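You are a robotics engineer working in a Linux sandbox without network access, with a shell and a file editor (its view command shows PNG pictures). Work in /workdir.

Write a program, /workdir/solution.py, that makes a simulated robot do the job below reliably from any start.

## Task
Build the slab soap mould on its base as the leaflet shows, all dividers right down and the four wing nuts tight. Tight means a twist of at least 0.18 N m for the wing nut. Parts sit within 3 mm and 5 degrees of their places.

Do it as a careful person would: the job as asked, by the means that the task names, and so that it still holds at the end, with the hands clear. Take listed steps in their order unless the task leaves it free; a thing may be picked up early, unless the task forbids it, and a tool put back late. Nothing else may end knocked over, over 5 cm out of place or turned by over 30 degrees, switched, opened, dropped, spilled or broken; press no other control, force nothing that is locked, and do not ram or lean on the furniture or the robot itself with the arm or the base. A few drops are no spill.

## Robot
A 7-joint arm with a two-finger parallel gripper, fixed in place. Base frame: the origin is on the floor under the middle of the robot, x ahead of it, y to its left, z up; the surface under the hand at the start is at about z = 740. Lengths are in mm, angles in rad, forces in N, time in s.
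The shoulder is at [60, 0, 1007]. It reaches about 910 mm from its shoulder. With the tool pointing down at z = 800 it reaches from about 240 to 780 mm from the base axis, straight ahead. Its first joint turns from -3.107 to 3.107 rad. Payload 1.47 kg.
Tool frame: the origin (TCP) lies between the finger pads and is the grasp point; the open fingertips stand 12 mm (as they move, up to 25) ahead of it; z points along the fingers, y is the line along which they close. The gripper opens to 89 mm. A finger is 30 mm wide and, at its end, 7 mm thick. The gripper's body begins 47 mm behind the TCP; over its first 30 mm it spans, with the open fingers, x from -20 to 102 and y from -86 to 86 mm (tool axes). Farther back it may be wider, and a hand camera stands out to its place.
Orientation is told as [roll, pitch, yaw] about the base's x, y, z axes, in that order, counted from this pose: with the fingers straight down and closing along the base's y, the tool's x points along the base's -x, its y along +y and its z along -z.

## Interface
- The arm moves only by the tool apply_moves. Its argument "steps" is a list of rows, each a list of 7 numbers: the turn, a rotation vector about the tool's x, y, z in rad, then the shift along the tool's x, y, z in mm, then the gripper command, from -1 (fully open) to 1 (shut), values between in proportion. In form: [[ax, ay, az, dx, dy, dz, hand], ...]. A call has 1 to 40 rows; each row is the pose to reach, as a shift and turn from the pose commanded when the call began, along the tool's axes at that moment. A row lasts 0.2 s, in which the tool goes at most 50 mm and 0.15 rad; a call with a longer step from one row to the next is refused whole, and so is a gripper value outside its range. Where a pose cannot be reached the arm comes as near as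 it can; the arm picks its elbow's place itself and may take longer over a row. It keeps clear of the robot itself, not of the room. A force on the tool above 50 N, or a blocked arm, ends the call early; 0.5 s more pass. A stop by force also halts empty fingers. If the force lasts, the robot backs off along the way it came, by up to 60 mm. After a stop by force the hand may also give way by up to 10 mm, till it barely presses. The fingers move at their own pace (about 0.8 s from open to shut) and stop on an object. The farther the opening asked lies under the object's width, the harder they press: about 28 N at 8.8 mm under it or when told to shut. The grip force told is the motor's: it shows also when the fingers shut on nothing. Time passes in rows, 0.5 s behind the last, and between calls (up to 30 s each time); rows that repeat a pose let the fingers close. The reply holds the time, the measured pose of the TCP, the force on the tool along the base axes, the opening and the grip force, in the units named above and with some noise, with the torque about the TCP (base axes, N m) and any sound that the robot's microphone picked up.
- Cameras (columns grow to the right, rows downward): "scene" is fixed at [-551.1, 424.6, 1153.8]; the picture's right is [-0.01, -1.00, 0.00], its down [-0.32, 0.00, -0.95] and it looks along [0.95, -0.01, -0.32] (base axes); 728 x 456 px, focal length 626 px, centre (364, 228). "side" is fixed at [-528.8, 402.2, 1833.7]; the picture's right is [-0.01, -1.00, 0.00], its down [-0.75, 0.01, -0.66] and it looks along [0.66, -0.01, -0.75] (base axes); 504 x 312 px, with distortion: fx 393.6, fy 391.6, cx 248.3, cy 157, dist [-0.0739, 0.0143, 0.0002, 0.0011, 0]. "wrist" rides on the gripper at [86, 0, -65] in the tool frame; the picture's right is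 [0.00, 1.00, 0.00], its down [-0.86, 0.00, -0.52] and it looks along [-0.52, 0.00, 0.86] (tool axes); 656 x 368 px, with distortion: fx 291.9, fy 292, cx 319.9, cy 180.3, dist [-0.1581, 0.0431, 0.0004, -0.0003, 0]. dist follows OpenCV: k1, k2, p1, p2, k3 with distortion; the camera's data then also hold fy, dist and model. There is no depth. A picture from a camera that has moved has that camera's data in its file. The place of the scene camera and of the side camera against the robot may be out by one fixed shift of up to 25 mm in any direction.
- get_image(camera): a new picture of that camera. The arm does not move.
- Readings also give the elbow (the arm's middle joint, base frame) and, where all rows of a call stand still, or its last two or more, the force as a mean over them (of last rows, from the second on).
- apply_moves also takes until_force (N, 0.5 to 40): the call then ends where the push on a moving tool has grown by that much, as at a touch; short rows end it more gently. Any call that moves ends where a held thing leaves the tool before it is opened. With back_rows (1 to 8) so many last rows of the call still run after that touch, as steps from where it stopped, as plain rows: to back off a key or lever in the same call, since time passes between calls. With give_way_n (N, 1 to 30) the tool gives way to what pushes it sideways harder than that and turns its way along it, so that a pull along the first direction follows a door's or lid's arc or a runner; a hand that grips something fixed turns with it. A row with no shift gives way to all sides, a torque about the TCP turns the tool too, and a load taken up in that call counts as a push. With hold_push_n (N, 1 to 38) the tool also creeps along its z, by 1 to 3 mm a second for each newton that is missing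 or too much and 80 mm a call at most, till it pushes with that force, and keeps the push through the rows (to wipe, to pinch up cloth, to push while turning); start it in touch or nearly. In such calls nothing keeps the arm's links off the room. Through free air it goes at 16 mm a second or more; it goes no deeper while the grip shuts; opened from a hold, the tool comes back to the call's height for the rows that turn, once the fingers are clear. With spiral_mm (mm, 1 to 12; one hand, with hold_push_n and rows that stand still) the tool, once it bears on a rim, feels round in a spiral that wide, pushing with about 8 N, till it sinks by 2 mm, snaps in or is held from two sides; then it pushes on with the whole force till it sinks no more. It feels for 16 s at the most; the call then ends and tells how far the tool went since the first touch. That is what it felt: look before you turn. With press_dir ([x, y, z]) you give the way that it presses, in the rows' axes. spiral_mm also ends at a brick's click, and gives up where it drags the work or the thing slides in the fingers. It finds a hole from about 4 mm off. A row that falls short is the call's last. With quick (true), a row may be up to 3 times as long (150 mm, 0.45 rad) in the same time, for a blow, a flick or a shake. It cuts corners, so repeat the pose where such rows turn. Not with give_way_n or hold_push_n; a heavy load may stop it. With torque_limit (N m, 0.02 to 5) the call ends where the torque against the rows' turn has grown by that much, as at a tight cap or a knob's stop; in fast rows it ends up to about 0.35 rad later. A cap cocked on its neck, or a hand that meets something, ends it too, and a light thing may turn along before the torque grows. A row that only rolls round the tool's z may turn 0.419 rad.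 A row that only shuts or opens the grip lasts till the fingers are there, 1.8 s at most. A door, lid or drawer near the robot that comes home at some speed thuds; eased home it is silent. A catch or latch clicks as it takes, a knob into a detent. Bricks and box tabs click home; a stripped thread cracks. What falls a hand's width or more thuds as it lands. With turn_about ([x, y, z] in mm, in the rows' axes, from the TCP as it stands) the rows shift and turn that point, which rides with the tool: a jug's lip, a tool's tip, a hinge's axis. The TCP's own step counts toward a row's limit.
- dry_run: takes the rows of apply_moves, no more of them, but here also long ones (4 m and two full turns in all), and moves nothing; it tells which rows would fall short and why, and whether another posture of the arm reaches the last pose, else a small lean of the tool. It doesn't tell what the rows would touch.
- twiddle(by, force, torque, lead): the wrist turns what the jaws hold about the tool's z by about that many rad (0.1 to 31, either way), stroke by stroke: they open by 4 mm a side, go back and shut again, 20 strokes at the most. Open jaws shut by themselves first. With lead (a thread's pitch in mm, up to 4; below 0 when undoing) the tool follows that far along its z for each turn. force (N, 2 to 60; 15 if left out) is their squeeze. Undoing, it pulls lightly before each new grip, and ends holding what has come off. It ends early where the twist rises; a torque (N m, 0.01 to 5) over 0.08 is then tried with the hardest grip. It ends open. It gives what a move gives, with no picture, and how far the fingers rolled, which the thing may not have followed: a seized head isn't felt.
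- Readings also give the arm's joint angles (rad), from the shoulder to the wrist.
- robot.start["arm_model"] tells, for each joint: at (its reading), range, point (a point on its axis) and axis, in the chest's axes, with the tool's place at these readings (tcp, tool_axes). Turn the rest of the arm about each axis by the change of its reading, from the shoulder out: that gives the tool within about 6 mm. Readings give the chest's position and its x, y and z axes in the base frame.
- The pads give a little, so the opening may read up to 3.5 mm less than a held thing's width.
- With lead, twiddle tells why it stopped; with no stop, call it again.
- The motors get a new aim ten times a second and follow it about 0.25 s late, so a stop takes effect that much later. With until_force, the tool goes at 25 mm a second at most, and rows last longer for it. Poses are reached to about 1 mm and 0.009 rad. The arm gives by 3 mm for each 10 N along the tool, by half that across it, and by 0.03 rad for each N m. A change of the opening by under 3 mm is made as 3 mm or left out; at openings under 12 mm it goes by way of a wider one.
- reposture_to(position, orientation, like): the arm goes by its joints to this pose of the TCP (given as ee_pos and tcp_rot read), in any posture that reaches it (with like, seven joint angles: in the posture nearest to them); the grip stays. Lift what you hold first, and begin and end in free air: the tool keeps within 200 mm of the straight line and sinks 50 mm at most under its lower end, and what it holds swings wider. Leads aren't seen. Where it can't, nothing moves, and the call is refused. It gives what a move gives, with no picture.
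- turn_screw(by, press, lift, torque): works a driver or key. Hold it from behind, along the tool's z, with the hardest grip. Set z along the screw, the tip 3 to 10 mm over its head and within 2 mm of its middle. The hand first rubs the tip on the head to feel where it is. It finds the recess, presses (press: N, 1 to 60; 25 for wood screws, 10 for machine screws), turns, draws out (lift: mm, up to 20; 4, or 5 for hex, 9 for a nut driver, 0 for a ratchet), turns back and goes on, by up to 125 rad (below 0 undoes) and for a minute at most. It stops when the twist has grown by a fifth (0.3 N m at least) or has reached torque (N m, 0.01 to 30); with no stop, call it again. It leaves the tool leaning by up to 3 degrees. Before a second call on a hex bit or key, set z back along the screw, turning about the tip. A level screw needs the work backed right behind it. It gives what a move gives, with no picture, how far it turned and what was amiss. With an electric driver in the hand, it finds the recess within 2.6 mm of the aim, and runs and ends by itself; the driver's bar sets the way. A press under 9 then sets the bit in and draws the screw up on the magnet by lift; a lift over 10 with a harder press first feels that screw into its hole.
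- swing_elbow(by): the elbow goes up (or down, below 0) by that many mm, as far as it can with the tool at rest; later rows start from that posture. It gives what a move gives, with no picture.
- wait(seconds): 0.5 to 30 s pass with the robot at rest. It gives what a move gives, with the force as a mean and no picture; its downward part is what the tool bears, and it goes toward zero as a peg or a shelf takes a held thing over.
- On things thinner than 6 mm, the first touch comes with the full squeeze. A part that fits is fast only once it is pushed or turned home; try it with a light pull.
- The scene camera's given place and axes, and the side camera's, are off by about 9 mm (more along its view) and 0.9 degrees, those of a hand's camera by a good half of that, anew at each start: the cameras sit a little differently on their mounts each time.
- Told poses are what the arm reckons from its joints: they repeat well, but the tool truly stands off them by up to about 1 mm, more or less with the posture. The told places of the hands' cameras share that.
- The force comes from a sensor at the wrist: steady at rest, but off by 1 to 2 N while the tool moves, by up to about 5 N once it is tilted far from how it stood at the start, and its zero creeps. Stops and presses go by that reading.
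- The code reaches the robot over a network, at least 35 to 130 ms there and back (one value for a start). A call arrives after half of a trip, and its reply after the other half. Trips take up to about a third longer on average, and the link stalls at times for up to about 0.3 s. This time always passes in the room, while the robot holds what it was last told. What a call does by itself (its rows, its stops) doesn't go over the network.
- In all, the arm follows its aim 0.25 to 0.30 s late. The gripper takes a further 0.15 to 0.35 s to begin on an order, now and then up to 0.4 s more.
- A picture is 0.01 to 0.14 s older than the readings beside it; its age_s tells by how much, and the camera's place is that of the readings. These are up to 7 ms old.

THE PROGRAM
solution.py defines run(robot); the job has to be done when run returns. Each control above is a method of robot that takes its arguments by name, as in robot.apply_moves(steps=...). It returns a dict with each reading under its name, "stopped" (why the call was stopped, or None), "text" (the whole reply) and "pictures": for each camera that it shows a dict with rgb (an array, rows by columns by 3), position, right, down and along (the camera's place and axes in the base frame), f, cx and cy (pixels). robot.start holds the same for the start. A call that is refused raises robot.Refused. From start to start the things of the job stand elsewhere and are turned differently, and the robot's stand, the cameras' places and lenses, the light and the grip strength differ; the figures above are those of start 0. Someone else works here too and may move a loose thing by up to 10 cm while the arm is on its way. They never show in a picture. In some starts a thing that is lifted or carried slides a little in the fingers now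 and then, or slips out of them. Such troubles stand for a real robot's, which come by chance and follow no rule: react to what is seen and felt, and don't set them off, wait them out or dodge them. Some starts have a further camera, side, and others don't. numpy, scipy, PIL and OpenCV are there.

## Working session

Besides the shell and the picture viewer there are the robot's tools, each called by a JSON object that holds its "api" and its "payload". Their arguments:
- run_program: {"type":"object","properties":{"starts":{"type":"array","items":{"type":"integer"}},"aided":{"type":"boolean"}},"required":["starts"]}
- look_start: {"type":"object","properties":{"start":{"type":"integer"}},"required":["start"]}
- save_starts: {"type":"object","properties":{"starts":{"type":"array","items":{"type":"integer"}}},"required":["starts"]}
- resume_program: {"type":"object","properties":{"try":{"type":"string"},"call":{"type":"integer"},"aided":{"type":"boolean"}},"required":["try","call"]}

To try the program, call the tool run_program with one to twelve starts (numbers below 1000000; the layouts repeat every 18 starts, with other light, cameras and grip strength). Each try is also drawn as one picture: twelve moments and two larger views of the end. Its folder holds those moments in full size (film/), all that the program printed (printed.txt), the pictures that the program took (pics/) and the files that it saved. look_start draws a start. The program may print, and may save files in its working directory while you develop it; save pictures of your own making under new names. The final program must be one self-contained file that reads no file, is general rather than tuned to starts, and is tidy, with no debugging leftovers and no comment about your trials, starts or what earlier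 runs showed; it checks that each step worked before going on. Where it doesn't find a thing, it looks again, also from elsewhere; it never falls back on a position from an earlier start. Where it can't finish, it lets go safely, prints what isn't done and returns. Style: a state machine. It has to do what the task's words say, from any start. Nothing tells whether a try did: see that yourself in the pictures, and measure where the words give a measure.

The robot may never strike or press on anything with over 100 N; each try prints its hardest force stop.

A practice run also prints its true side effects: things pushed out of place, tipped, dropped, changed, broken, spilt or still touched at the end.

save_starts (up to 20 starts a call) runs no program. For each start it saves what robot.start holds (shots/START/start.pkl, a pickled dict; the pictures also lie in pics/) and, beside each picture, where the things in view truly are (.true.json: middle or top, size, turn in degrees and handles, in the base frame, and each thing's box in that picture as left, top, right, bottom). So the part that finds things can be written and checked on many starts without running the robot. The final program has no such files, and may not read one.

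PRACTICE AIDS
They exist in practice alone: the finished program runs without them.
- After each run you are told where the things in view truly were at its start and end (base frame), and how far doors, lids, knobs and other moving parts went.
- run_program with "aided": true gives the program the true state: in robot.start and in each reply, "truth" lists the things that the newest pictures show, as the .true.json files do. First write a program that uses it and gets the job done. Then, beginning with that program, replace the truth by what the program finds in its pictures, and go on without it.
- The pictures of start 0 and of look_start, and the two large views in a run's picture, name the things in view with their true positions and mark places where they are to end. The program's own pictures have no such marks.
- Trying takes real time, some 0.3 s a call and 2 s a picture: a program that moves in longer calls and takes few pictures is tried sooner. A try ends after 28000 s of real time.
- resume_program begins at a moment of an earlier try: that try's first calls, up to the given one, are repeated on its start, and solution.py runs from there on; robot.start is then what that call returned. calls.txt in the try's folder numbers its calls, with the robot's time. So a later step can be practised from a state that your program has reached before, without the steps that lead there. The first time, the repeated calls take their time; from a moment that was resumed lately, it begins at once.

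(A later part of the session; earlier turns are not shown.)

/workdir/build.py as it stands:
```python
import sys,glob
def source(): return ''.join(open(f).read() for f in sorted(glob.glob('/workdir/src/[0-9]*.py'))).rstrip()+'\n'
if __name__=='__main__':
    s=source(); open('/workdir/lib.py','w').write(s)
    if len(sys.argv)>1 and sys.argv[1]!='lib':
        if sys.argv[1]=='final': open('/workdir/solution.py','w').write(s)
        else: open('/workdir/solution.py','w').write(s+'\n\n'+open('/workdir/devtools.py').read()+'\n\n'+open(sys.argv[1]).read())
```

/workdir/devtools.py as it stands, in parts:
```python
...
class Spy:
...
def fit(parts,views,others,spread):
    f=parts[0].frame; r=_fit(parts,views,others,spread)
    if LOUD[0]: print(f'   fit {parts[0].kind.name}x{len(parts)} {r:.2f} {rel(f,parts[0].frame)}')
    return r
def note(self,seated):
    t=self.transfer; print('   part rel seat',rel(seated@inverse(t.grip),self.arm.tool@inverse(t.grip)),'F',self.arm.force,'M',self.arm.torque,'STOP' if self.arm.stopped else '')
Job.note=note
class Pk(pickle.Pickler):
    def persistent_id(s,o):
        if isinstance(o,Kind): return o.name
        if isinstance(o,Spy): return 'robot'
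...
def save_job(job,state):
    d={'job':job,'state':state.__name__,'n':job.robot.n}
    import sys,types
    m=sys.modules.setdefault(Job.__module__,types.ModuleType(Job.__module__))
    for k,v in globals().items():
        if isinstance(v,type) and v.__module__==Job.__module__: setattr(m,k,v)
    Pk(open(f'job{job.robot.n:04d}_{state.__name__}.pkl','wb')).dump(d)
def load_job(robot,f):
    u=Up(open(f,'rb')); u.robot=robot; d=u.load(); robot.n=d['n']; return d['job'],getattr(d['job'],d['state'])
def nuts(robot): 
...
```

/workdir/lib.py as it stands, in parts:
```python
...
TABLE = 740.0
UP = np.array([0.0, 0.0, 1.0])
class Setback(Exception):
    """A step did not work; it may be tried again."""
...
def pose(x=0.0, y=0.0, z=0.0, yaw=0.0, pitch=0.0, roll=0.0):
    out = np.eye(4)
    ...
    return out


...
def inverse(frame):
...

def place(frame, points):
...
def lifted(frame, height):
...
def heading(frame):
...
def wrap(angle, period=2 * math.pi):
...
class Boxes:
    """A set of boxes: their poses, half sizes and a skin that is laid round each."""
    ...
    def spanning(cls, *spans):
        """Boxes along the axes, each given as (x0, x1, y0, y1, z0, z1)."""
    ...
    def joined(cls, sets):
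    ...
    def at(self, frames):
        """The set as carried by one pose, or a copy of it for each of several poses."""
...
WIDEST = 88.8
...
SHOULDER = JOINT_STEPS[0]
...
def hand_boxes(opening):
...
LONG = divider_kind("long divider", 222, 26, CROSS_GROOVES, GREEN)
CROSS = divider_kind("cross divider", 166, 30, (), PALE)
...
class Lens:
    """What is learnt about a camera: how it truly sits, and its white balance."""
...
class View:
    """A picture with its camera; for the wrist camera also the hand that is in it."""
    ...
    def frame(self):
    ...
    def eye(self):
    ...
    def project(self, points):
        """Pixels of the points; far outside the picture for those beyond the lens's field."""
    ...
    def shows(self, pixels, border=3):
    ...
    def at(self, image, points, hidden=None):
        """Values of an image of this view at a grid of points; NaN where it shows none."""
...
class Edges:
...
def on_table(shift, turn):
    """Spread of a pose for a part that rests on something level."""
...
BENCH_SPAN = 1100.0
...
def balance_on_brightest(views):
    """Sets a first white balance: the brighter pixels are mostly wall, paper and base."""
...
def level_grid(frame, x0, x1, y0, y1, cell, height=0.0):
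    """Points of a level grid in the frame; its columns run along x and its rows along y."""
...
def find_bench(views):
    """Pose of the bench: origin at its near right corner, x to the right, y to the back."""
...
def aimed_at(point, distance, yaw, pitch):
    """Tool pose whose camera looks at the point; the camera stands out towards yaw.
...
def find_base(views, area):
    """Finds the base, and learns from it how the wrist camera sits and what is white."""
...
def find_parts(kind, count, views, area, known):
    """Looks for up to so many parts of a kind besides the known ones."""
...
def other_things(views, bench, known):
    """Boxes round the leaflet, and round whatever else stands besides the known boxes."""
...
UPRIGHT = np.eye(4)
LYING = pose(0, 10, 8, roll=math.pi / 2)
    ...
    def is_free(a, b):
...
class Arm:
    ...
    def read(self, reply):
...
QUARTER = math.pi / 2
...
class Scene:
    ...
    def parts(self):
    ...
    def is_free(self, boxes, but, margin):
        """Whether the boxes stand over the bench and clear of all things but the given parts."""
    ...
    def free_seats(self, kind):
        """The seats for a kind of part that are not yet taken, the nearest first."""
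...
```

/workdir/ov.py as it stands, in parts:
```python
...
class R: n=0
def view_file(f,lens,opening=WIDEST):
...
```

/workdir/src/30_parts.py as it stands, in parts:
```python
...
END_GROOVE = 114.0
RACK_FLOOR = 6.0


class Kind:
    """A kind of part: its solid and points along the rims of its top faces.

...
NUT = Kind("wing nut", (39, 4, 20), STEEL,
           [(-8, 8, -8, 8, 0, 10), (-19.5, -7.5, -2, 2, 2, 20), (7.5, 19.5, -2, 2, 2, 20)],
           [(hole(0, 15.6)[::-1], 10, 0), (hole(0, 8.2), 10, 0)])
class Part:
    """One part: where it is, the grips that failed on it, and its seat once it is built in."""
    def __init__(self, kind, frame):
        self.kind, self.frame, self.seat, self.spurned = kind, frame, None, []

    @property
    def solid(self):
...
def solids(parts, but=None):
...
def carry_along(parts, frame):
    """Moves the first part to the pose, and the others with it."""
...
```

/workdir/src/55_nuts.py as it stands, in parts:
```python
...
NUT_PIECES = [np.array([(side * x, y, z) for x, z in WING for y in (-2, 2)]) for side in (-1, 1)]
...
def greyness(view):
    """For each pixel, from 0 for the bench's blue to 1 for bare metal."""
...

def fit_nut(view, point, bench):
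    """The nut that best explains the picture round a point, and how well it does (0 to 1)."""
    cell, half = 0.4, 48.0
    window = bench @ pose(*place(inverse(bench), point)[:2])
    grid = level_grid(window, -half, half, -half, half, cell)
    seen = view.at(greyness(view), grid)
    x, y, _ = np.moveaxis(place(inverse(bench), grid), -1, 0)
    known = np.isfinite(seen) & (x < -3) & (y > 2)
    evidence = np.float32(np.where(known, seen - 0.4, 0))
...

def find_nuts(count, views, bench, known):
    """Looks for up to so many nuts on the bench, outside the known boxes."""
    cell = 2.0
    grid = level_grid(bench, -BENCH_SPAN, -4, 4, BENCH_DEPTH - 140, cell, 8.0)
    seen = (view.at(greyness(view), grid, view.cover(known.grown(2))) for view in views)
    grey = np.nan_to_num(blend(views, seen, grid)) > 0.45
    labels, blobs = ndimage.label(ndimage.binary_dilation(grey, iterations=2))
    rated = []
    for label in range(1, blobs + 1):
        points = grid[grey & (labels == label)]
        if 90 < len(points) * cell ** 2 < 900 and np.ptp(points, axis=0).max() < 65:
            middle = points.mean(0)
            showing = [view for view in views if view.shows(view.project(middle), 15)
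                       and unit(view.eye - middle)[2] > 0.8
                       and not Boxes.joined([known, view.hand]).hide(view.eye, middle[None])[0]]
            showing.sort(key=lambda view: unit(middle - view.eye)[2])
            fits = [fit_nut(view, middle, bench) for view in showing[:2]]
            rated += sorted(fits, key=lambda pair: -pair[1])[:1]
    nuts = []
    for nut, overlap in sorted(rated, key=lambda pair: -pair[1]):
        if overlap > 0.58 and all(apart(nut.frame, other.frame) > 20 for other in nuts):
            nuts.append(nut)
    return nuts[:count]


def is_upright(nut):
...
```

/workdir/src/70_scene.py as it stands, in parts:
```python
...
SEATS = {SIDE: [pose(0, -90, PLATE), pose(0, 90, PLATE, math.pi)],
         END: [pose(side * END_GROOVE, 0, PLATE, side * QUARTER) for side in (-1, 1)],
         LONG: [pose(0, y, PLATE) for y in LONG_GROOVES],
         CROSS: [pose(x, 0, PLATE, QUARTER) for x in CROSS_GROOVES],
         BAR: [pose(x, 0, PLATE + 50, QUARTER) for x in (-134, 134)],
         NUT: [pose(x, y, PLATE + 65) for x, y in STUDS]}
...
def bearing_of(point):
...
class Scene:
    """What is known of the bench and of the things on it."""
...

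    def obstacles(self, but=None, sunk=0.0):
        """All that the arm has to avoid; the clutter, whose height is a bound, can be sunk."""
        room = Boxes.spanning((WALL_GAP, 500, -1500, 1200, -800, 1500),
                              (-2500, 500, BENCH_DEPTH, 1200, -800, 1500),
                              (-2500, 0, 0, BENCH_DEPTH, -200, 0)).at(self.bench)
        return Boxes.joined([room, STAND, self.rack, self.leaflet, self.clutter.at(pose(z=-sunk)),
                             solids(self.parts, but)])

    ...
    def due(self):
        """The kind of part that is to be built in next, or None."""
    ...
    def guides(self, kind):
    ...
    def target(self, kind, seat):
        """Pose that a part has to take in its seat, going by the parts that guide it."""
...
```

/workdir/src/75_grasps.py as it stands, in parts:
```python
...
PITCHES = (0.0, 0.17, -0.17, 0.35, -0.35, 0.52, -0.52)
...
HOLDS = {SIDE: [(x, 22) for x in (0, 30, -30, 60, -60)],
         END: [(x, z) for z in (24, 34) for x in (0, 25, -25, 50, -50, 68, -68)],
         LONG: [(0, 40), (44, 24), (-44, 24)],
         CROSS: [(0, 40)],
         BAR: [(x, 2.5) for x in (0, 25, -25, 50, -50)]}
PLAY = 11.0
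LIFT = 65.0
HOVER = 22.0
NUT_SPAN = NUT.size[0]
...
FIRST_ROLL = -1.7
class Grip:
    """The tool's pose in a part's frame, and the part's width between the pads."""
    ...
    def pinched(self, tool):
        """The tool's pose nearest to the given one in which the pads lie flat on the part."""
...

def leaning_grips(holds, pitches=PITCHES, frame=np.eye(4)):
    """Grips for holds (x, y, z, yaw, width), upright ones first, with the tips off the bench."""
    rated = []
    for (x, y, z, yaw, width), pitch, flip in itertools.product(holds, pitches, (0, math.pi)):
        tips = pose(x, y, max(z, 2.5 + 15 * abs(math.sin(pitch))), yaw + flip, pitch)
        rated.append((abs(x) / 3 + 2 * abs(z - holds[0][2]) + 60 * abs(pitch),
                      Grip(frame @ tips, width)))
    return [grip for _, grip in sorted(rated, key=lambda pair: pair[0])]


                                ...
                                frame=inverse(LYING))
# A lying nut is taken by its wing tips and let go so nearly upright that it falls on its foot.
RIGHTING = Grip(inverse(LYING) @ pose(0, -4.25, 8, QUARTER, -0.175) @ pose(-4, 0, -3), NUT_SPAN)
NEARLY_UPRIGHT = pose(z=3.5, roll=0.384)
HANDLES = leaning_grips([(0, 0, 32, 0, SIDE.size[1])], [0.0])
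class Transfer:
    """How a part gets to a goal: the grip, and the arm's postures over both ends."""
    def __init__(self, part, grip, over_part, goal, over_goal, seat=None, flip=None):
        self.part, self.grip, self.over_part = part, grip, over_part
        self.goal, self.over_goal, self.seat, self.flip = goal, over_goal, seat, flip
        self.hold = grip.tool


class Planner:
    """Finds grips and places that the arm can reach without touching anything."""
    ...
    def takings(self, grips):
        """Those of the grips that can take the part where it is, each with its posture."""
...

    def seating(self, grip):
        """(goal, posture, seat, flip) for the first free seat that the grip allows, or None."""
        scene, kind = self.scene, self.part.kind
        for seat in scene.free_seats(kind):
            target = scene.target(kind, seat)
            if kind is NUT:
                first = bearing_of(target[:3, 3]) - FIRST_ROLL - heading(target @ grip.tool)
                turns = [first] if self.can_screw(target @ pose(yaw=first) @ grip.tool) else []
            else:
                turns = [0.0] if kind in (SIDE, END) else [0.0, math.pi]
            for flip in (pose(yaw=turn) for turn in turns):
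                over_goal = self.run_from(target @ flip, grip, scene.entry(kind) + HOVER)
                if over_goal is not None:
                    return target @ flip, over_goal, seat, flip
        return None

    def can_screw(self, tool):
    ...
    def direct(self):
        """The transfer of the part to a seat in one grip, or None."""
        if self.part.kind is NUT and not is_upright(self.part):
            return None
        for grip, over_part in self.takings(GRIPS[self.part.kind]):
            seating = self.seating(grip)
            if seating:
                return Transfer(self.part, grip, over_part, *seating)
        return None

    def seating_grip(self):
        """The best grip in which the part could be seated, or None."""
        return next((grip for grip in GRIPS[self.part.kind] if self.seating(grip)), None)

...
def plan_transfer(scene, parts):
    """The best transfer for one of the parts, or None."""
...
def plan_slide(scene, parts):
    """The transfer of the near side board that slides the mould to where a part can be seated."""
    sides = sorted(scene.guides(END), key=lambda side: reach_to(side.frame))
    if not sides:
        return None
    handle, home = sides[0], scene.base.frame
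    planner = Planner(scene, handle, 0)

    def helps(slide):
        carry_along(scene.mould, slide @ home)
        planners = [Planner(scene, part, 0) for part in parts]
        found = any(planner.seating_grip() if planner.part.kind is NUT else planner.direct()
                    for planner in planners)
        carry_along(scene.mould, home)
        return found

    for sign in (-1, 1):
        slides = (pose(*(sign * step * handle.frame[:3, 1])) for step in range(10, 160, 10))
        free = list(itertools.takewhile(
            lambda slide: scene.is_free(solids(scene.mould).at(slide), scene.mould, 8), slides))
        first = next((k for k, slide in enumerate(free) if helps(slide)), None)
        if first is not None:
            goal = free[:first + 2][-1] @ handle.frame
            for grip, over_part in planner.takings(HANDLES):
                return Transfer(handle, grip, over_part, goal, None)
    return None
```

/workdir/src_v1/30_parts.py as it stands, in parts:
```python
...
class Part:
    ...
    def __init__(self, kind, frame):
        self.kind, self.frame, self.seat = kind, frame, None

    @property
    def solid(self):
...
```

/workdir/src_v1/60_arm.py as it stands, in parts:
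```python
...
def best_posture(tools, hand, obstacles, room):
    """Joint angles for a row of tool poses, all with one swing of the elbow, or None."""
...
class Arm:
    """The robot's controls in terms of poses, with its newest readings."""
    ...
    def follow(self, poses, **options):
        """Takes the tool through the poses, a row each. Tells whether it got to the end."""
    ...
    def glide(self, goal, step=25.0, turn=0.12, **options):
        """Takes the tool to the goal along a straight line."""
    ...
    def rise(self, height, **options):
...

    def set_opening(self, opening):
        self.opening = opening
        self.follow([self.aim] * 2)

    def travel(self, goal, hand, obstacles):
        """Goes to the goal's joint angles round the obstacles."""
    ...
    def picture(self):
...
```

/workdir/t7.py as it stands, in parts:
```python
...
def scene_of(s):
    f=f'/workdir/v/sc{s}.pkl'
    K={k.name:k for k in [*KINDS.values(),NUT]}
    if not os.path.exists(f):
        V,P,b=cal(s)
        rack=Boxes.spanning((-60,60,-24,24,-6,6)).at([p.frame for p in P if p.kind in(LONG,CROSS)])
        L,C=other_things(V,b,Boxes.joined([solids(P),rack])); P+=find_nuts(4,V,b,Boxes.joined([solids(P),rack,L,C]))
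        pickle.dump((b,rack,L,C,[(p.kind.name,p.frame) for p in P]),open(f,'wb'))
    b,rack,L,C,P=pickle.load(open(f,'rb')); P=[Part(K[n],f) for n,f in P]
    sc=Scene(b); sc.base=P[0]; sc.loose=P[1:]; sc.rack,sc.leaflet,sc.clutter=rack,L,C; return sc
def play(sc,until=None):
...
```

View /workdir/v/m.jpg

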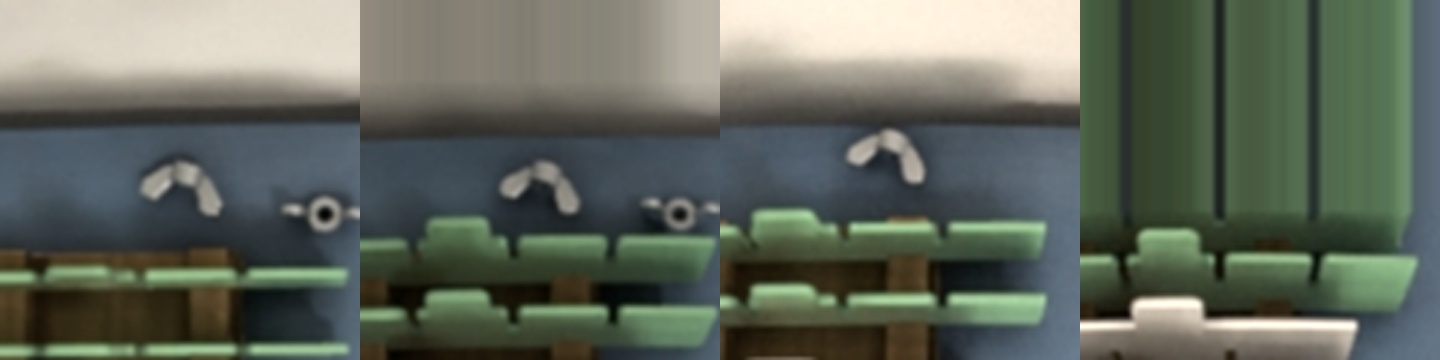

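```bash
cd /workdir; ls runs/013_start0/pics | tail -12; cat > q8.py <<'E'
import sys; sys.argv=['']
exec(open('ov.py').read().split("if __name__")[0])
import glob
lensf=sorted(glob.glob('runs/013_start0/job*_choose.pkl'))
job,_=load_job(R(),lensf[0]); D=[p for p in job.scene.loose if p.kind in (LONG,CROSS)]
I=inverse(job.scene.bench); D.sort(key=lambda p:place(I,p.frame[:3,3])[0])
c=D[0].frame.copy(); c[:3,3]=np.mean([p.frame[:3,3] for p in D],0); c[2,3]=740
print([place(inverse(c),p.frame[:3,3])[:2].round(1) for p in D])
best=[]
for f in sorted(glob.glob('runs/013_start0/pics/*wrist.png'))[-22:]+sorted(glob.glob('runs/022_start0/pics/*wrist.png'))[-3:]+sorted(glob.glob('runs/01[4-9]_start0/pics/*wrist.png')):
    v=view_file(f,job.arm.lens,20); n=v.shows(v.project(place(c,[[x,y,10] for x in(-60,60) for y in (-100,100)]))).sum()
    best.append((n,-np.linalg.norm(v.eye-c[:3,3]),f,v))
best.sort(key=lambda b:b[:2],reverse=True); ims=[]
for n,d,f,v in best[:3]:
    print(n,d,f,place(inverse(c),v.eye))
    g=level_grid(c,-80,80,-120,120,.33,12); im=cv2.remap(np.ascontiguousarray(v.rgb[...,::-1]),v.project(g).astype(np.float32),None,cv2.INTER_CUBIC); im=np.uint8(np.clip(im*1.5,0,255))
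    for x in (-60,-48,48,60): cv2.line(im,(int((x+80)/.33),0),(int((x+80)/.33),2000),(0,0,255))
    for y in (-104,-96,96,104): cv2.line(im,(0,int((y+120)/.33)),(2000,int((y+120)/.33)),(0,0,255))
    ims.append(im)
cv2.imwrite('v/m.jpg',np.hstack(ims))
E
python3 q8.py
```

```text
320_wrist.json
320_wrist.png
330_wrist.json
330_wrist.png
340_wrist.json
340_wrist.png
346_wrist.json
346_wrist.png
355_wrist.json
355_wrist.png
366_wrist.json
366_wrist.png
[array([ 0.2, 80. ]), array([ 0.1, 47.9]), array([ 0.3, 15.9]), array([  0.3, -16. ]), array([ -0.6, -47.9]), array([ -0.3, -79.9])]
4 -204.3615523510379 runs/013_start0/pics/240_wrist.png [-81.75  16.1  186.61]
4 -204.43352364329073 runs/013_start0/pics/212_wrist.png [-81.75 -15.74 186.71]
4 -209.2976159616 runs/013_start0/pics/266_wrist.png [-81.7   48.41 186.51]
```

View /workdir/v/m.jpg

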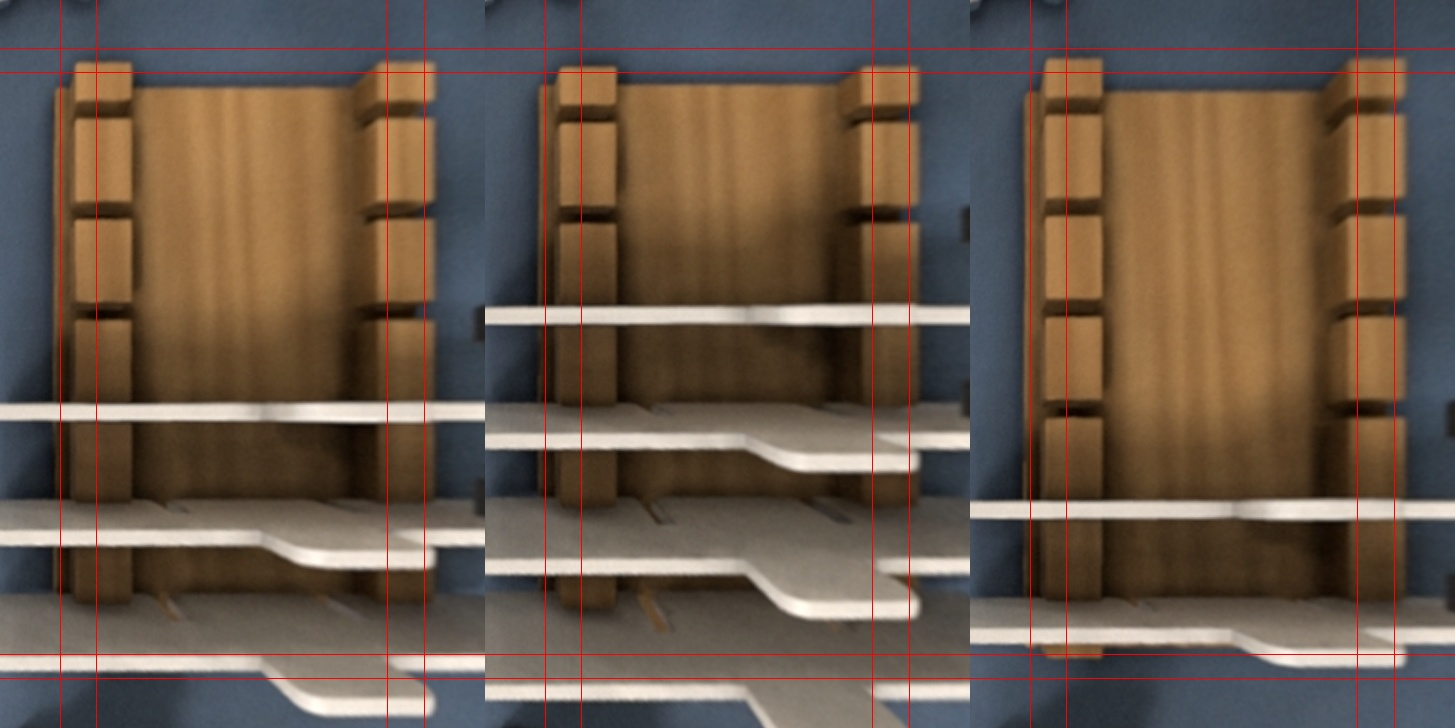

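```bash
cd /workdir; python3 - <<'E'
p='src/30_parts.py'; s=open(p).read()
s=s.replace('''RACK_FLOOR = 6.0
''','''RACK_FLOOR = 6.0
# The share of the rack that holds one divider, in that divider's frame.
RACK_SLOT = Boxes.spanning((-62, 62, -15, 15, -RACK_FLOOR, 0),
                           (-57, -38, -15, 15, 0, 14), (38, 57, -15, 15, 0, 14))
''')
open(p,'w').write(s)
p='src/75_grasps.py'; s=open(p).read()
a=s.index('def leaning_grips'); b=s.index('# A lying nut is taken')
s=s[:a]+'''def leaning_grips(holds, pitches=PITCHES, shifts=(0,), frame=np.eye(4)):
    """Grips for holds (x, y, z, yaw, width), the upright ones first.

    A shift brings the hold nearer to the fingertips' lower corner.
    """
    rated = []
    for hold, pitch, shift, flip in itertools.product(holds, pitches, shifts, (0, math.pi)):
        x, y, z, yaw, width = hold
        if shift * pitch >= 0:
            lowest = 2.5 + (15 - abs(shift)) * abs(math.sin(pitch))
            tips = frame @ pose(x, y, max(z, lowest), yaw + flip, pitch) @ pose(-shift)
            rated.append((abs(x) / 3 + 2 * (z - holds[0][2]) + 60 * abs(pitch), Grip(tips, width)))
    return [grip for _, grip in sorted(rated, key=lambda pair: pair[0])]


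GRIPS = {kind: leaning_grips([(x, 0, z, 0, kind.size[1]) for x, z in holds])
         for kind, holds in HOLDS.items()}
GRIPS[NUT] = leaning_grips([(0, 0, 11, 0, 4)], [0.0])
UPRIGHT_NUT_GRIPS = leaning_grips([(0, 0, 4, 0, 16), (0, 0, 5, QUARTER, NUT_SPAN)], shifts=(-7, 7))
LYING_NUT_GRIPS = (leaning_grips([(0, -4.25, 3, QUARTER, NUT_SPAN)], PITCHES, (-8, 8), inverse(LYING))
                   + leaning_grips([(0, 0, 3, 0, 20)], PITCHES[:5], frame=inverse(LYING)))
'''+s[b:]
a=s.index('    def helps(slide)'); b=s.index('    for sign in (-1, 1):\n        slides')
s=s[:a]+'''    def worth(slide):
        carry_along(scene.mould, slide @ home)
        planners = [Planner(scene, part, 0) for part in parts]
        if parts[0].kind is NUT:
            count = len(list(planners[0].seatings(GRIPS[NUT][0])))
        else:
            count = any(planner.direct() for planner in planners)
        carry_along(scene.mould, home)
        return count

    best, most = None, worth(np.eye(4))
    enough = len(scene.free_seats(NUT)) if parts[0].kind is NUT else 1
    for sign in (-1, 1):
        slides = (pose(*(sign * step * handle.frame[:3, 1])) for step in range(10, 160, 10))
        free = list(itertools.takewhile(
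            lambda slide: scene.is_free(solids(scene.mould).at(slide), scene.mould, 8), slides))
        for slide, further in zip(free, free[1:] + free[-1:]):
            if most < enough and (count := worth(slide)) > most:
                best, most = further, count
    taking = next(planner.takings(HANDLES), None)
    if best is None or taking is None:
        return None
    return Transfer(handle, *taking, best @ handle.frame, None)


'''
s=s.replace('''    def seating(self, grip):
        """(goal, posture, seat, flip) for the first free seat that the grip allows, or None."""''','''    def seatings(self, grip):
        """(goal, posture, seat, flip) for the free seats that the grip allows."""''')
s=s.replace('''                    return target @ flip, over_goal, seat, flip
        return None
''','''                    yield target @ flip, over_goal, seat, flip
''')
s=s.replace('''            seating = self.seating(grip)
            if seating:
                return''','''            for seating in self.seatings(grip):
                return''')
s=s.replace("if self.seating(grip)), None)","if any(self.seatings(grip))), None)")
open(p,'w').write(s)
E
sed -i 's/rack=Boxes.spanning((-60,60,-24,24,-6,6)).at(/rack=RACK_SLOT.at(/' t7.py; rm v/sc*.pkl; python3 build.py lib
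(timeout 550 python3 t7.py 0 1 2 3 5 6 7 8 9 > v/a.txt 2>&1 &  timeout 550 python3 t7.py 10 11 12 13 14 15 16 17 > v/b.txt 2>&1; wait); cat v/a.txt v/b.txt | sed 's/,,*/,/g; s/l l c c c c c/../'
cat > q9.py <<'E'
from t7 import *
sc=scene_of(10); play(sc,NUT); sc.loose=[]; sc.rack=Boxes([],[])
for rest in (UPRIGHT,LYING):
  for x in (-8,-12,-16,-20,-25,-30,-40):
    o=''
    for yaw in np.radians(np.arange(0,360,10)):
        n=Part(NUT,sc.bench@pose(x,90,0,yaw)@rest); sc.loose=[n]; P=Planner(sc,n,0)
        g=next(P.takings(GRIPS[NUT]+UPRIGHT_NUT_GRIPS if rest is UPRIGHT else [RIGHTING]+LYING_NUT_GRIPS),None)
        o+='.' if g is None else 'R' if g[0] is RIGHTING else {4:'F',16:'h',39:'t',20:'a'}[g[0].width]
    print(x,o)
E
python3 q9.py
```

```text
0 s s e e(25,24,0) l(44,24,0) l(44,24,0) c c c c c c w right[-180,150] w right[-180,150] w aside39(0,7,20)[-135,160] right[-180,150] w 4
1 s s e e(50,24,10) l(44,24,0) l(44,24,0) c c c c c c w w right[-135,105] w right[-135,105] w 3
2 s s(-30,22,0) e e l(44,24,0) l(44,24,0) c c c c c(-25,2,0) c(25,2,0) w w right[-180,105] w aside39[-135,70] right[-135,60] w 4
3 s s(30,22,0) e e l(44,24,0) l(44,24,0) c c c c c c w w aside39[-135,115] right[-135,105] w right[-135,105] w 4
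5 s s e e l(44,24,0) l(44,24,0) c c c c c c w w w aside39(-0,21,30)[-135,160] right[-135,150] w 4
6 s SLIDE-30<14s> s e e l(0,40,10) l(44,24,0) c c c c c SLIDE20 c w right[-225,60] w SLIDE-60 right[-225,60] w aside39[-225,60] w 18
7 s s e e(25,24,0) l(44,24,0) l(44,24,0) c c c c c c(25,2,0) w w SLIDE-50 aside39(-0,22,20)[-135,115] right[-135,105] w aside20[-135,115] right[-135,105] w 4
8 s s e(50,24,0) e(0,24,30) l(44,24,0) l(44,24,0) c c c c c SLIDE20 c w w right[-225,105] w SLIDE-70 aside39(0,6,10)[-135,70] right[-135,60] w 3
9 s s e e(50,24,10) l(44,24,0) l(44,24,0) c c c c c c w w right[-225,150] w aside39[-135,105] w 5
10 s s e e(50,24,10) l(44,24,0) l(44,24,0) c c c c c c w w w right[-135,150] w 3
11 s s e(25,24,0) e(25,24,10) l(44,24,0) l(44,24,0) c c c c c SLIDE30 c w w SLIDE-70 aside39[-180,115] right[-180,105] w aside39(-0,22,20)[-180,115] right[-180,105] w 6
12 s s e(25,24,0) e(0,24,10) l(-44,24,0) l(-44,24,0) c c c c c(-50,2,0) c w w SLIDE-50 aside39(0,7,30)[-225,70] right[-225,60] w right[-225,60] w 4
13 s(0,22,10) SLIDE-40<10s> s e(50,34,20) e l(-44,24,0) l(-44,24,0) c c c c c SLIDE20 c w w SLIDE-110<2s> aside39(0,7,30)[-135,70] right[-135,60] w right[-135,60] w 16
14 s(0,22,10) s e e(50,24,10) l(44,24,0) l(44,24,0) c c c c c c right[-135,60] w aside39[-180,115] right[-180,105] w aside39[-135,70] right[-180,105] w SLIDE-40 right[-180,105] w 6
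15 s s e e(-25,34,0) l(44,24,0) l(44,24,0) c c c c c c(50,2,0) w w w aside20(0,10,10)[-135,115] right[-135,105] w 3
16 s SLIDE-30<13s> s e e(0,24,20) l(44,24,0) l(44,24,0) c c c c c SLIDE30 c w w SLIDE-100 aside39[-135,70] right[-135,60] w aside39(-0,22,20)[-135,70] right[-135,60] w 18
17 s s e e l(44,24,0) l(44,24,0) c c c c c c w w w SLIDE-30 aside39(-0,22,20)[-135,70] right[-180,105] w 4
-8 hhh.....ttt.....hhhhh.....ttt.....hh
-12 hhhh...ttttt...hhhhhhh...ttttt...hhh
-16 hhhh..ttttttt.hhhhhhhh..ttttttt.hhhh
-20 hhhh..ttttttt.hhhhhhhh..ttttttt.hhhh
-25 hhhh.tttttttthhhhhhhhh.tttttttthhhhh
-30 hhhhhtttttttthhhhhhhhhhtttttttthhhhh
-40 FhhhhttttFttthhhhhFhhhhttttFttthhhhh
-8 aaa......t......aaaaa....ttttt....aa
-12 aaa.....ttt.....aaaaa...tttRttt...aa
-16 aaaa...ttttt...aaaaaaa..ttRRRtt..aaa
-20 aaaa..ttttttt..aaaaaaa.ttRRRRRt..aaa
-25 aaaaa.ttttttt.aaaaaaaaatRRRRRRRtaaaa
-30 aaaaattttttttaaaaaaaaatRRRRRRRRRaaaa
-40 aaaattttttttttaaaaaaatRRRRRRRRRRttaa
```

```bash
cd /workdir; python3 - <<'E'
p='src/75_grasps.py'; s=open(p).read()
s=s.replace("2 * (z - holds[0][2]) + 60 * abs(pitch), Grip(tips, width)))","2 * abs(z - holds[0][2]) + 60 * abs(pitch),\n                          Grip(tips, width)))")
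a=s.index('UPRIGHT_NUT_GRIPS ='); b=s.index('# A lying nut is taken')
s=s[:a]+'''# Grips that only shift a nut. They may stand askew to it, as the pads turn it into line.
UPRIGHT_NUT_GRIPS, LYING_NUT_GRIPS = [], []
for skew, off in ((0.0, 8), (0.3, 5), (-0.3, 5)):
    UPRIGHT_NUT_GRIPS += leaning_grips([(0, 0, 4, skew, 16), (0, 0, 5, QUARTER + skew, NUT_SPAN)],
                                       PITCHES, (-off, off))
    LYING_NUT_GRIPS += leaning_grips([(0, -4.25, 3, QUARTER + skew, NUT_SPAN)],
                                     PITCHES, (-off, off), inverse(LYING))
    LYING_NUT_GRIPS += leaning_grips([(0, 0, 3, skew, 20)], PITCHES[:5], (0,), inverse(LYING))
'''+s[b:]
open(p,'w').write(s)

p='src/60_arm.py'; s=open(p).read()
s=s.replace('''    def set_opening(self, opening):''','''    def roll(self, angle, step, sink=0.0, **options):
        """Turns the tool about its own axis, clockwise for a positive angle."""
        return self.glide(self.aim @ pose(z=sink, yaw=angle), turn=step, **options)

    def set_opening(self, opening):''')
open(p,'w').write(s)
E
cat > src/80_job.py <<'E'
# ---------------------------------------------------------------- the job

# Views of the bench: the point looked at, and the camera's distance, bearing and pitch.
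SURVEY = [(-300, 230, 440, 90, 0.54), (-130, 200, 420, 0, 0.54), (-260, 260, 420, 0, 0.54),
          (-420, 240, 420, 0, 0.45), (-480, 300, 440, 90, 0.6), (-660, 220, 440, 90, 0.54),
          (-480, 240, 420, 180, 0.54), (-620, 240, 420, 180, 0.54), (-760, 220, 420, 180, 0.54),
          (-900, 220, 440, 180, 0.7)]
# Each further survey looks from other places.
SURVEY_SHIFTS = [(0, 0), (30, -70), (-40, 60), (-60, -40)]
HELD_SPREAD = np.array([2.0, 0.25, 1.5, 0.004, 0.025, 0.004])
# The fingers turn a nut as a loose fork, which lets the wings lag by a fixed angle.
FORK = 13.0
FORK_LAG = 0.29
STROKE = math.pi - 1e-3
RUNNING_TORQUE = 0.12
FINAL_TORQUE = 0.55
MOST_SETBACKS = 7


class Job:
    """The state machine. Each state does one step and returns the state that follows."""

    def __init__(self, robot):
        self.robot, self.arm = robot, Arm(robot)
        self.scene = self.transfer = self.held = None
        self.surveys = self.setbacks = self.attempts = 0

    def run(self):
        state = self.orient
        while state:
            state = self.step(state)

    def step(self, state):
        try:
            return state()
        except (Setback, self.robot.Refused) as trouble:
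            print(f"Setback in {state.__name__}: {trouble}")
            self.setbacks += 1
            return self.recover if self.setbacks <= MOST_SETBACKS else self.give_up

    # ---- means that the states share

    def go_to(self, joints):
        """Travels to the posture, with the part that is in the hand."""
        hand = hand_boxes(max(self.arm.width, 0))
        if self.held:
            hand = Boxes.joined([hand, self.held.kind.solid.at(inverse(self.transfer.hold))])
        self.arm.travel(joints, hand, self.scene.obstacles(self.held))

    def view_of(self, point, distance, bearing, pitch):
        """A picture of the point, or None if the arm can't get there."""
        tool = aimed_at(point, distance, bearing, pitch)
        joints = best_posture(tool, hand_boxes(self.arm.width), self.scene.obstacles(), 12)
        if joints is None:
            return None
        self.go_to(joints[0])
        return self.arm.picture()

    def tour(self, stations):
        bench = self.scene.bench @ pose(*SURVEY_SHIFTS[self.surveys % len(SURVEY_SHIFTS)])
        views = [self.view_of(place(bench, [x, y, 0]), distance,
                              heading(bench) + math.radians(bearing), pitch)
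                 for x, y, distance, bearing, pitch in stations]
        return [view for view in views if view]

    def check_held(self):
        if self.arm.width < max(self.transfer.grip.width - 5, 1.5):
            raise Setback(f"the {self.held.kind.name} has left the fingers")

    def let_go(self):
        self.held = None
        self.arm.set_opening(self.transfer.grip.width + PLAY)
        self.arm.rise(LIFT, step=15)

    def note_built(self):
        scene, transfer, part = self.scene, self.transfer, self.transfer.part
        part.frame = scene.target(part.kind, transfer.seat) @ transfer.flip
        part.seat = transfer.seat @ transfer.flip
        scene.loose.remove(part)
        scene.built.append(part)
        self.setbacks = 0

    # ---- finding things

    def orient(self):
        """Finds the bench: roughly from afar, then the wall by it from well to its left."""
        arm = self.arm
        fixed = [View(self.robot.get_image(camera="scene")["pictures"]["scene"], Lens())]
        balance_on_brightest(fixed)
        bench = find_bench(fixed)
        if bench is None:
            raise Setback("the bench is not to be seen")
        bench = bench @ pose(-140)
        self.scene = Scene(bench)
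        x, _, z = bench[:3, :3].T @ (arm.tool[:3, 3] - [*SHOULDER[:2], TABLE])
        arm.glide(pose(*(bench[:3, 0] * min(-x, 0) + UP * max(320 - z, 0))) @ arm.aim)
        views = []
        for station in SURVEY:
            views += self.tour([station])
            if 0 < len(views) < 3:
                balance_on_brightest(views)
                wall = place(inverse(bench), find_bench(views)[:3, 3])[0]
                self.scene = Scene(bench @ pose(wall))
        balance_on_brightest(views)
        self.scene.bench = find_bench(views)
        self.surveys += 1
        self.scene.update(views)
        return self.choose

    def survey(self):
        """Looks the whole bench over again."""
        self.arm.set_opening(WIDEST)
        views = self.tour(SURVEY)
        self.surveys += 1
        self.scene.update(views)
        return self.choose

    def choose(self):
        scene = self.scene
        kind = scene.due()
        if kind is None:
            return self.press_dividers
        parts = [part for part in scene.loose if part.kind is kind]
        if not parts:
            raise Setback(f"no {kind.name} is to be seen")
        self.transfer = plan_transfer(scene, parts) or plan_slide(scene, parts)
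        if self.transfer is None:
            raise Setback(f"there is no way to bring a {kind.name} to its place")
        part = self.transfer.part
        return self.sight if part.kind is NUT and not part.sighted else self.approach

    def sight(self):
        """Looks at a nut from close above, which tells how it lies."""
        nut = self.transfer.part
        middle = place(nut.frame, [0, 0, 10])
        self.arm.set_opening(NUT_SPAN + PLAY)
        for distance, pitch, turn in itertools.product((165, 240), (0.54, 0.8),
                                                       (0, -0.8, 0.8, -1.6, 1.6, -2.4, 2.4)):
            view = self.view_of(middle, distance, bearing_of(middle) + turn, pitch)
            if view:
                seen, overlap = fit_nut(view, middle, self.scene.bench)
                if overlap < 0.6:
                    break
                nut.frame, nut.sighted = seen.frame, True
                return self.choose
        raise Setback("the wing nut is not where it was")

    # ---- fetching a part

    def approach(self):
        arm, scene, transfer, part = self.arm, self.scene, self.transfer, self.transfer.part
        arm.set_opening(transfer.grip.width + PLAY)
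        self.go_to(transfer.over_part)
        view, before = arm.picture(), part.frame
        if part.kind is NUT:
            is_there = nut_overlap(view, part, scene.bench) > 0.45
        elif part.seat is None:
            is_there = fit([part], [view], solids(scene.parts, part), on_table(2, 0.015)) > 0.6
        else:
            is_there = fit(scene.mould, [view], Boxes([], []), on_table(1.5, 0.008)) > 0.5
            transfer.goal = transfer.goal @ inverse(before) @ part.frame
        if not is_there:
            raise Setback(f"the {part.kind.name} is not where it was")
        return self.grasp

    def grasp(self):
        arm, transfer, part, grip = self.arm, self.transfer, self.transfer.part, self.transfer.grip
        tool = part.frame @ grip.tool
        arm.glide(lifted(tool, 38))
        if not arm.glide(tool, step=5, until_force=5):
            part.spurned.append(grip)
            raise Setback(f"the fingers met something by the {part.kind.name}")
        arm.set_opening(0)
        if not max(grip.width - 5, 1.5) < arm.width < grip.width + 7:
            raise Setback(f"the fingers missed the {part.kind.name}")
        if part.seat is not None:
            return self.slide
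        self.held, self.attempts = part, 0
        transfer.hold = grip.pinched(inverse(part.frame) @ arm.tool)
        arm.rise(LIFT, step=12)
        self.check_held()
        return self.carry

    def slide(self):
        """Slides the mould along the bench by its near side board."""
        arm, scene, transfer = self.arm, self.scene, self.transfer
        start = arm.tool
        shift = pose(*(transfer.goal - transfer.part.frame)[:3, 3])
        arm.glide(shift @ arm.aim, step=5, until_force=30)
        carry_along(scene.mould, pose(*(arm.tool - start)[:2, 3]) @ scene.base.frame)
        self.let_go()
        if fit(scene.mould, [arm.picture()], Boxes([], []), on_table(3, 0.03)) < 0.5:
            raise Setback("the mould did not slide as meant")
        return self.choose

    def carry(self):
        self.go_to(self.transfer.over_goal)
        self.check_held()
        return self.set_down if self.transfer.seat is None else self.align

    def set_down(self):
        """Sets the part down on the bench, or back where it came from."""
        arm, transfer, part = self.arm, self.transfer, self.held
        tool = transfer.goal @ transfer.hold
        if arm.glide(lifted(tool, 8), step=5, until_force=4):
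            arm.glide(lifted(tool, -4), step=1.5, until_force=3)
        self.check_held()
        part.frame, part.sighted = transfer.goal, False
        if transfer.grip is RIGHTING and transfer.goal is not transfer.origin:
            part.frame = transfer.goal @ inverse(NEARLY_UPRIGHT)
        self.let_go()
        return self.survey if transfer.goal is transfer.origin else self.choose

    # ---- building a part in

    def align(self):
        """Measures, in one picture, the part in the hand and the place that it goes to."""
        arm, scene, transfer, part = self.arm, self.scene, self.transfer, self.held
        view = arm.picture()
        part.frame = arm.tool @ inverse(transfer.hold)
        if part.kind is not NUT:
            if not any(self.refit_held(view, scale) for scale in (1, 4)):
                raise Setback(f"the {part.kind.name} has shifted too far in the fingers")
        if fit(scene.mould, [view], part.solid, on_table(1.5, 0.008)) < 0.45:
            raise Setback("the mould is not where it was")
        for guide in scene.guides(part.kind):
            fit([guide], [view], Boxes.joined([part.solid, solids(scene.mould, guide)]),
                on_table(0.4, 0.003))
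        self.attempts += 1
        return self.start_thread if part.kind is NUT else self.insert

    def refit_held(self, view, scale):
        seen = Part(self.held.kind, self.held.frame)
        spread = HELD_SPREAD * [scale, 1, scale, 1, scale, 1]
        if fit([seen], [view], Boxes([], []), spread) < 0.65:
            return False
        fit([seen], [view], Boxes([], []), HELD_SPREAD)
        self.held.frame = seen.frame
        self.transfer.hold = inverse(seen.frame) @ self.arm.tool
        return True

    def seated_tool(self):
        transfer = self.transfer
        return self.scene.target(transfer.part.kind, transfer.seat) @ transfer.flip @ transfer.hold

    def try_again(self, seated, trouble):
        """Draws the part out of the mould for a new attempt."""
        height = seated[2, 3] + self.scene.entry(self.held.kind) + HOVER
        self.arm.rise(height - self.arm.aim[2, 3], step=6)
        self.check_held()
        if self.attempts >= 3:
            raise Setback(trouble)
        return self.align

    def feel_for_opening(self, width, push):
        """Searches in a spiral, bearing down, for the place where the part sinks."""
        down = self.arm.aim[:3, :3].T @ -UP
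        self.arm.follow([self.arm.aim] * 2, hold_push_n=push, spiral_mm=width,
                        press_dir=down.tolist())

    def insert(self):
        arm, part = self.arm, self.held
        seated, entry = self.seated_tool(), self.scene.entry(part.kind)
        arm.glide(lifted(seated, entry + 4), step=5, until_force=8)
        for _ in range(3):
            arm.rise(seated[2, 3] - 4 - arm.aim[2, 3], step=3, until_force=8)
            self.check_held()
            if arm.tool[2, 3] < seated[2, 3] + 2.5:
                return self.release
            self.feel_for_opening(3, 10)
        return self.try_again(seated, f"the {part.kind.name} does not go down")

    def release(self):
        part = self.held
        self.let_go()
        self.note_built()
        fit([part], [self.arm.picture()], solids(self.scene.mould, part), on_table(0.5, 0.004))
        return self.choose

    # ---- screwing a nut on

    def start_thread(self):
        arm = self.arm
        seated, entry = self.seated_tool(), self.scene.entry(NUT)
        arm.glide(lifted(seated, entry + 4), step=5, until_force=4)
        arm.rise(-16, step=1.5, until_force=3)
        if arm.tool[2, 3] > seated[2, 3] + entry - 4:
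            self.feel_for_opening(4, 5)
        self.check_held()
        if arm.tool[2, 3] > seated[2, 3] + entry - 4:
            return self.try_again(seated, "the wing nut does not go on its stud")
        arm.roll(STROKE, 0.2, hold_push_n=4)
        self.held = None
        return self.run_down

    def regrip(self, roll, opening):
        """Opens the fingers, turns them by the angle and closes them round the wings again."""
        arm = self.arm
        arm.set_opening(NUT_SPAN + PLAY)
        arm.roll(roll, 0.4)
        arm.set_opening(opening)

    def run_down(self):
        arm = self.arm
        back = -STROKE
        for _ in range(20):
            self.regrip(back, FORK)
            if not arm.roll(STROKE, 0.3, sink=0.6, torque_limit=RUNNING_TORQUE):
                return self.tighten
        raise Setback("the wing nut does not come down")

    def tighten(self):
        arm = self.arm
        self.regrip(wrap(FIRST_ROLL + 1.3 - arm.joints[6] + FORK_LAG, math.pi) * 0 - FORK_LAG, 0)
        arm.roll(1.4, 0.05, torque_limit=FINAL_TORQUE)
        arm.set_opening(NUT_SPAN + PLAY)
        arm.rise(LIFT, step=15)
        self.note_built()
        return self.choose

    # ---- the end, and getting out of trouble

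    def press_dividers(self):
        return None

    def recover(self):
        return None

    def give_up(self):
        return None


def run(robot):
    Job(robot).run()
E
python3 - <<'E'
p='/workdir/src/70_scene.py'; s=open(p).read()
s=s.replace('''    def obstacles(self, but=None''','''    def update(self, views):
        """Finds the mould, the loose parts and the other things anew in views of the bench."""
        area = (self.bench, -BENCH_SPAN, 0, -40, 560)
        if self.base is None:
            self.base = find_base(views, area)
        elif fit(self.mould, views, Boxes([], []), on_table(4, 0.03)) < 0.5:
            raise Setback("the mould is not where it was")
        if self.base is None:
            raise Setback("the base is not to be seen")
        self.loose = []
        for kind in SEATS:
            if kind is not NUT and self.free_seats(kind):
                near = (self.bench, -560, 0, -20, 560) if kind in (LONG, CROSS) else area
                self.loose += find_parts(kind, len(self.free_seats(kind)), views, near, self.parts)
        slots = [part.frame for part in self.loose if part.kind in (LONG, CROSS)]
        self.rack = Boxes.joined([self.rack, RACK_SLOT.at(slots)])
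        known = Boxes.joined([solids(self.parts), self.rack])
        self.leaflet, self.clutter = other_things(views, self.bench, known)
        known = Boxes.joined([known, self.leaflet, self.clutter])
        self.loose += find_nuts(len(self.free_seats(NUT)), views, self.bench, known)

    def obstacles(self, but=None''')
open(p,'w').write(s)
p='/workdir/src/30_parts.py'; s=open(p).read()
s=s.replace('''        self.kind, self.frame, self.seat, self.spurned = kind, frame, None, []
''','''        self.kind, self.frame, self.seat = kind, frame, None
        self.spurned, self.sighted = [], False
''')
open(p,'w').write(s)
p='/workdir/src/75_grasps.py'; s=open(p).read()
s=s.replace("        self.hold = grip.tool\n","        self.origin, self.hold = part.frame, grip.tool\n")
open(p,'w').write(s)
p='/workdir/src/55_nuts.py'; s=open(p).read()
a=s.index('def fit_nut'); b=s.index('def find_nuts')
s=s[:a]+'''class Patch:
    """The bench round a point as one view shows it, to be compared with the outline of a nut."""

    CELL, HALF = 0.4, 48.0

    def __init__(self, view, point, bench):
        self.frame = bench @ pose(*place(inverse(bench), point)[:2])
        self.eye = place(inverse(self.frame), view.eye)
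        grid = level_grid(self.frame, -self.HALF, self.HALF, -self.HALF, self.HALF, self.CELL)
        self.grey = view.at(greyness(view), grid)
        x, y, _ = np.moveaxis(place(inverse(bench), grid), -1, 0)
        self.known = np.isfinite(self.grey) & (x < -3) & (y > 2)
        self.evidence = np.float32(np.where(self.known, self.grey - 0.4, 0))

    def outline(self, frame):
        """How much of each cell a nut hides, at a pose in the patch's frame."""
        mask = np.zeros(self.grey.shape, np.uint8)
        for piece in NUT_PIECES:
            way = place(frame, piece) - self.eye
            shadow = (self.eye[:2] - way[:, :2] * self.eye[2] / way[:, 2:] + self.HALF) / self.CELL
            cv2.fillConvexPoly(mask, cv2.convexHull(np.int32(16 * shadow)), 255, cv2.LINE_AA, 4)
        return np.float32(mask) / 255

    def misfit(self, guess, rest):
        return -(self.outline(pose(*guess[:2], 0, guess[2]) @ rest) * self.evidence).sum()

    def best_for(self, rest):
        """(misfit, pose) of the nut that fits best among those that rest in the given way."""
        starts, shift = [], int(18 / self.CELL)
        for yaw in np.arange(0, math.pi if rest is UPRIGHT else 2 * math.pi, 0.21):
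            template = self.outline(pose(yaw=yaw) @ rest)[shift:-shift, shift:-shift]
            scores = cv2.matchTemplate(self.evidence, template, cv2.TM_CCORR)
            _, best, _, spot = cv2.minMaxLoc(scores)
            starts.append((best, *((np.array(spot) - shift) * self.CELL), yaw))
        start = np.array(max(starts)[1:])
        options = {"initial_simplex": np.vstack([start, start + np.diag([1, 1, 0.08])]),
                   "xatol": 0.01, "fatol": 1}
        result = optimize.minimize(self.misfit, start, (rest,), "Nelder-Mead", options=options)
        return result.fun, self.frame @ pose(*result.x[:2], 0, result.x[2]) @ rest

    def overlap(self, nut):
        """How well the nut explains what is seen round it, from 0 to 1."""
        model = self.outline(inverse(self.frame) @ nut.frame)
        gaps = cv2.distanceTransform(np.uint8(model < 0.5), cv2.DIST_L2, 3) * self.CELL
        model, grey = (image[self.known & (gaps < 5)] for image in (model, self.grey))
        return float(np.minimum(model, grey).sum() / (np.maximum(model, grey).sum() + 200))


def fit_nut(view, point, bench):
    """The nut that best explains the picture round a point, and how well it does."""
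    patch = Patch(view, point, bench)
    nut = Part(NUT, min(map(patch.best_for, (UPRIGHT, LYING)), key=lambda pair: pair[0])[1])
    return nut, patch.overlap(nut)


'''+s[b:]
open(p,'w').write(s)
p='/workdir/src/80_job.py'; s=open(p).read()
s=s.replace("nut_overlap(view, part, scene.bench) > 0.45","Patch(view, part.frame[:3, 3], scene.bench).overlap(part) > 0.4")
open(p,'w').write(s)

p='/workdir/devtools.py'; s=open(p).read()
a=s.index('def note('); b=s.index('class Pk')
s=s[:a]+'''_ov=Patch.overlap
def ov(s,n):
    r=_ov(s,n)
    if LOUD[0]: print(f'   nut {"U" if is_upright(n) else "L"} {place(n.frame,[0,0,10])[:2]} {np.degrees(heading(n.frame)):.0f} {r:.2f}')
    return r
Patch.overlap=ov
'''+s[b:]
s+='''
def drive(job,state,until=None,save=('choose','align','run_down')):
    robot=job.robot
    while state:
        T=job.transfer
        print('==',robot.n,state.__name__,T.part.kind.name if T else '',f"t={robot.last['time_s']:.0f} real={time.time()-robot.t0:.0f}",flush=True)
        if state.__name__ in save: save_job(job,state)
        if until and until(job,state): break
        LOUD[0]=state.__name__ not in('orient','survey'); robot.verbose=state.__name__ in robot.loud
        state=job.step(state)
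    return state
Spy.loud=()
'''
open(p,'w').write(s)
E
cat > x_b.py <<'E'
def run(robot):
    robot=Spy(robot,False); job,_=load_job(robot,'/workdir/runs/013_start0/job0326_choose.pkl'); sc=job.scene
    robot.loud=('start_thread','run_down','tighten','grasp')
    sc.rack=Boxes(sc.fixtures.frames[:6],sc.fixtures.halves[:6]); sc.rack=RACK_SLOT.at(sc.rack.frames); sc.leaflet=Boxes([],[]); sc.clutter=Boxes(sc.fixtures.frames[6:],sc.fixtures.halves[6:])
    job.held=job.transfer=None; job.surveys=1; job.setbacks=0
    for p in sc.parts: p.spurned=[]; p.sighted=False
    drive(job,job.survey,lambda j,s:sum(p.kind is NUT for p in sc.built)>=2)
    print(nuts(robot)); print('\n'*30)
E
python3 build.py x_b.py; python3 q9.py
```

```text
-8 hhhhh.ttttttt.hhhhhhhhh.ttttttt.hhhh
-12 hhhhhtttttttthhhhhhhhhhtttttttthhhhh
-16 hhhhttttttttthhhhhhhhhttttttttthhhhh
-20 hhhhttttttttthhhhhhhhhttttttttthhhhh
-25 hhhhttttttttthhhhhhhhhttttttttthhhhh
-30 hhhhhtttttttthhhhhhhhhhtttttttthhhhh
-40 FhhhhttttFttthhhhhFhhhhttttFttthhhhh
-8 aaaa...ttttt...aaaaaaa.ttttttttt.aaa
-12 aaaaa.ttttttt.aaaaaaaatttttRttttaaaa
-16 aaaaatttttttttaaaaaaaattttRRRtttaaaa
-20 aaaatttttttttaaaaaaaaatttRRRRRtaaaaa
-25 aaaaattttttttaaaaaaaaaatRRRRRRRtaaaa
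-30 aaaaattttttttaaaaaaaaatRRRRRRRRRaaaa
-40 aaaattttttttttaaaaaaatRRRRRRRRRRttaa
```

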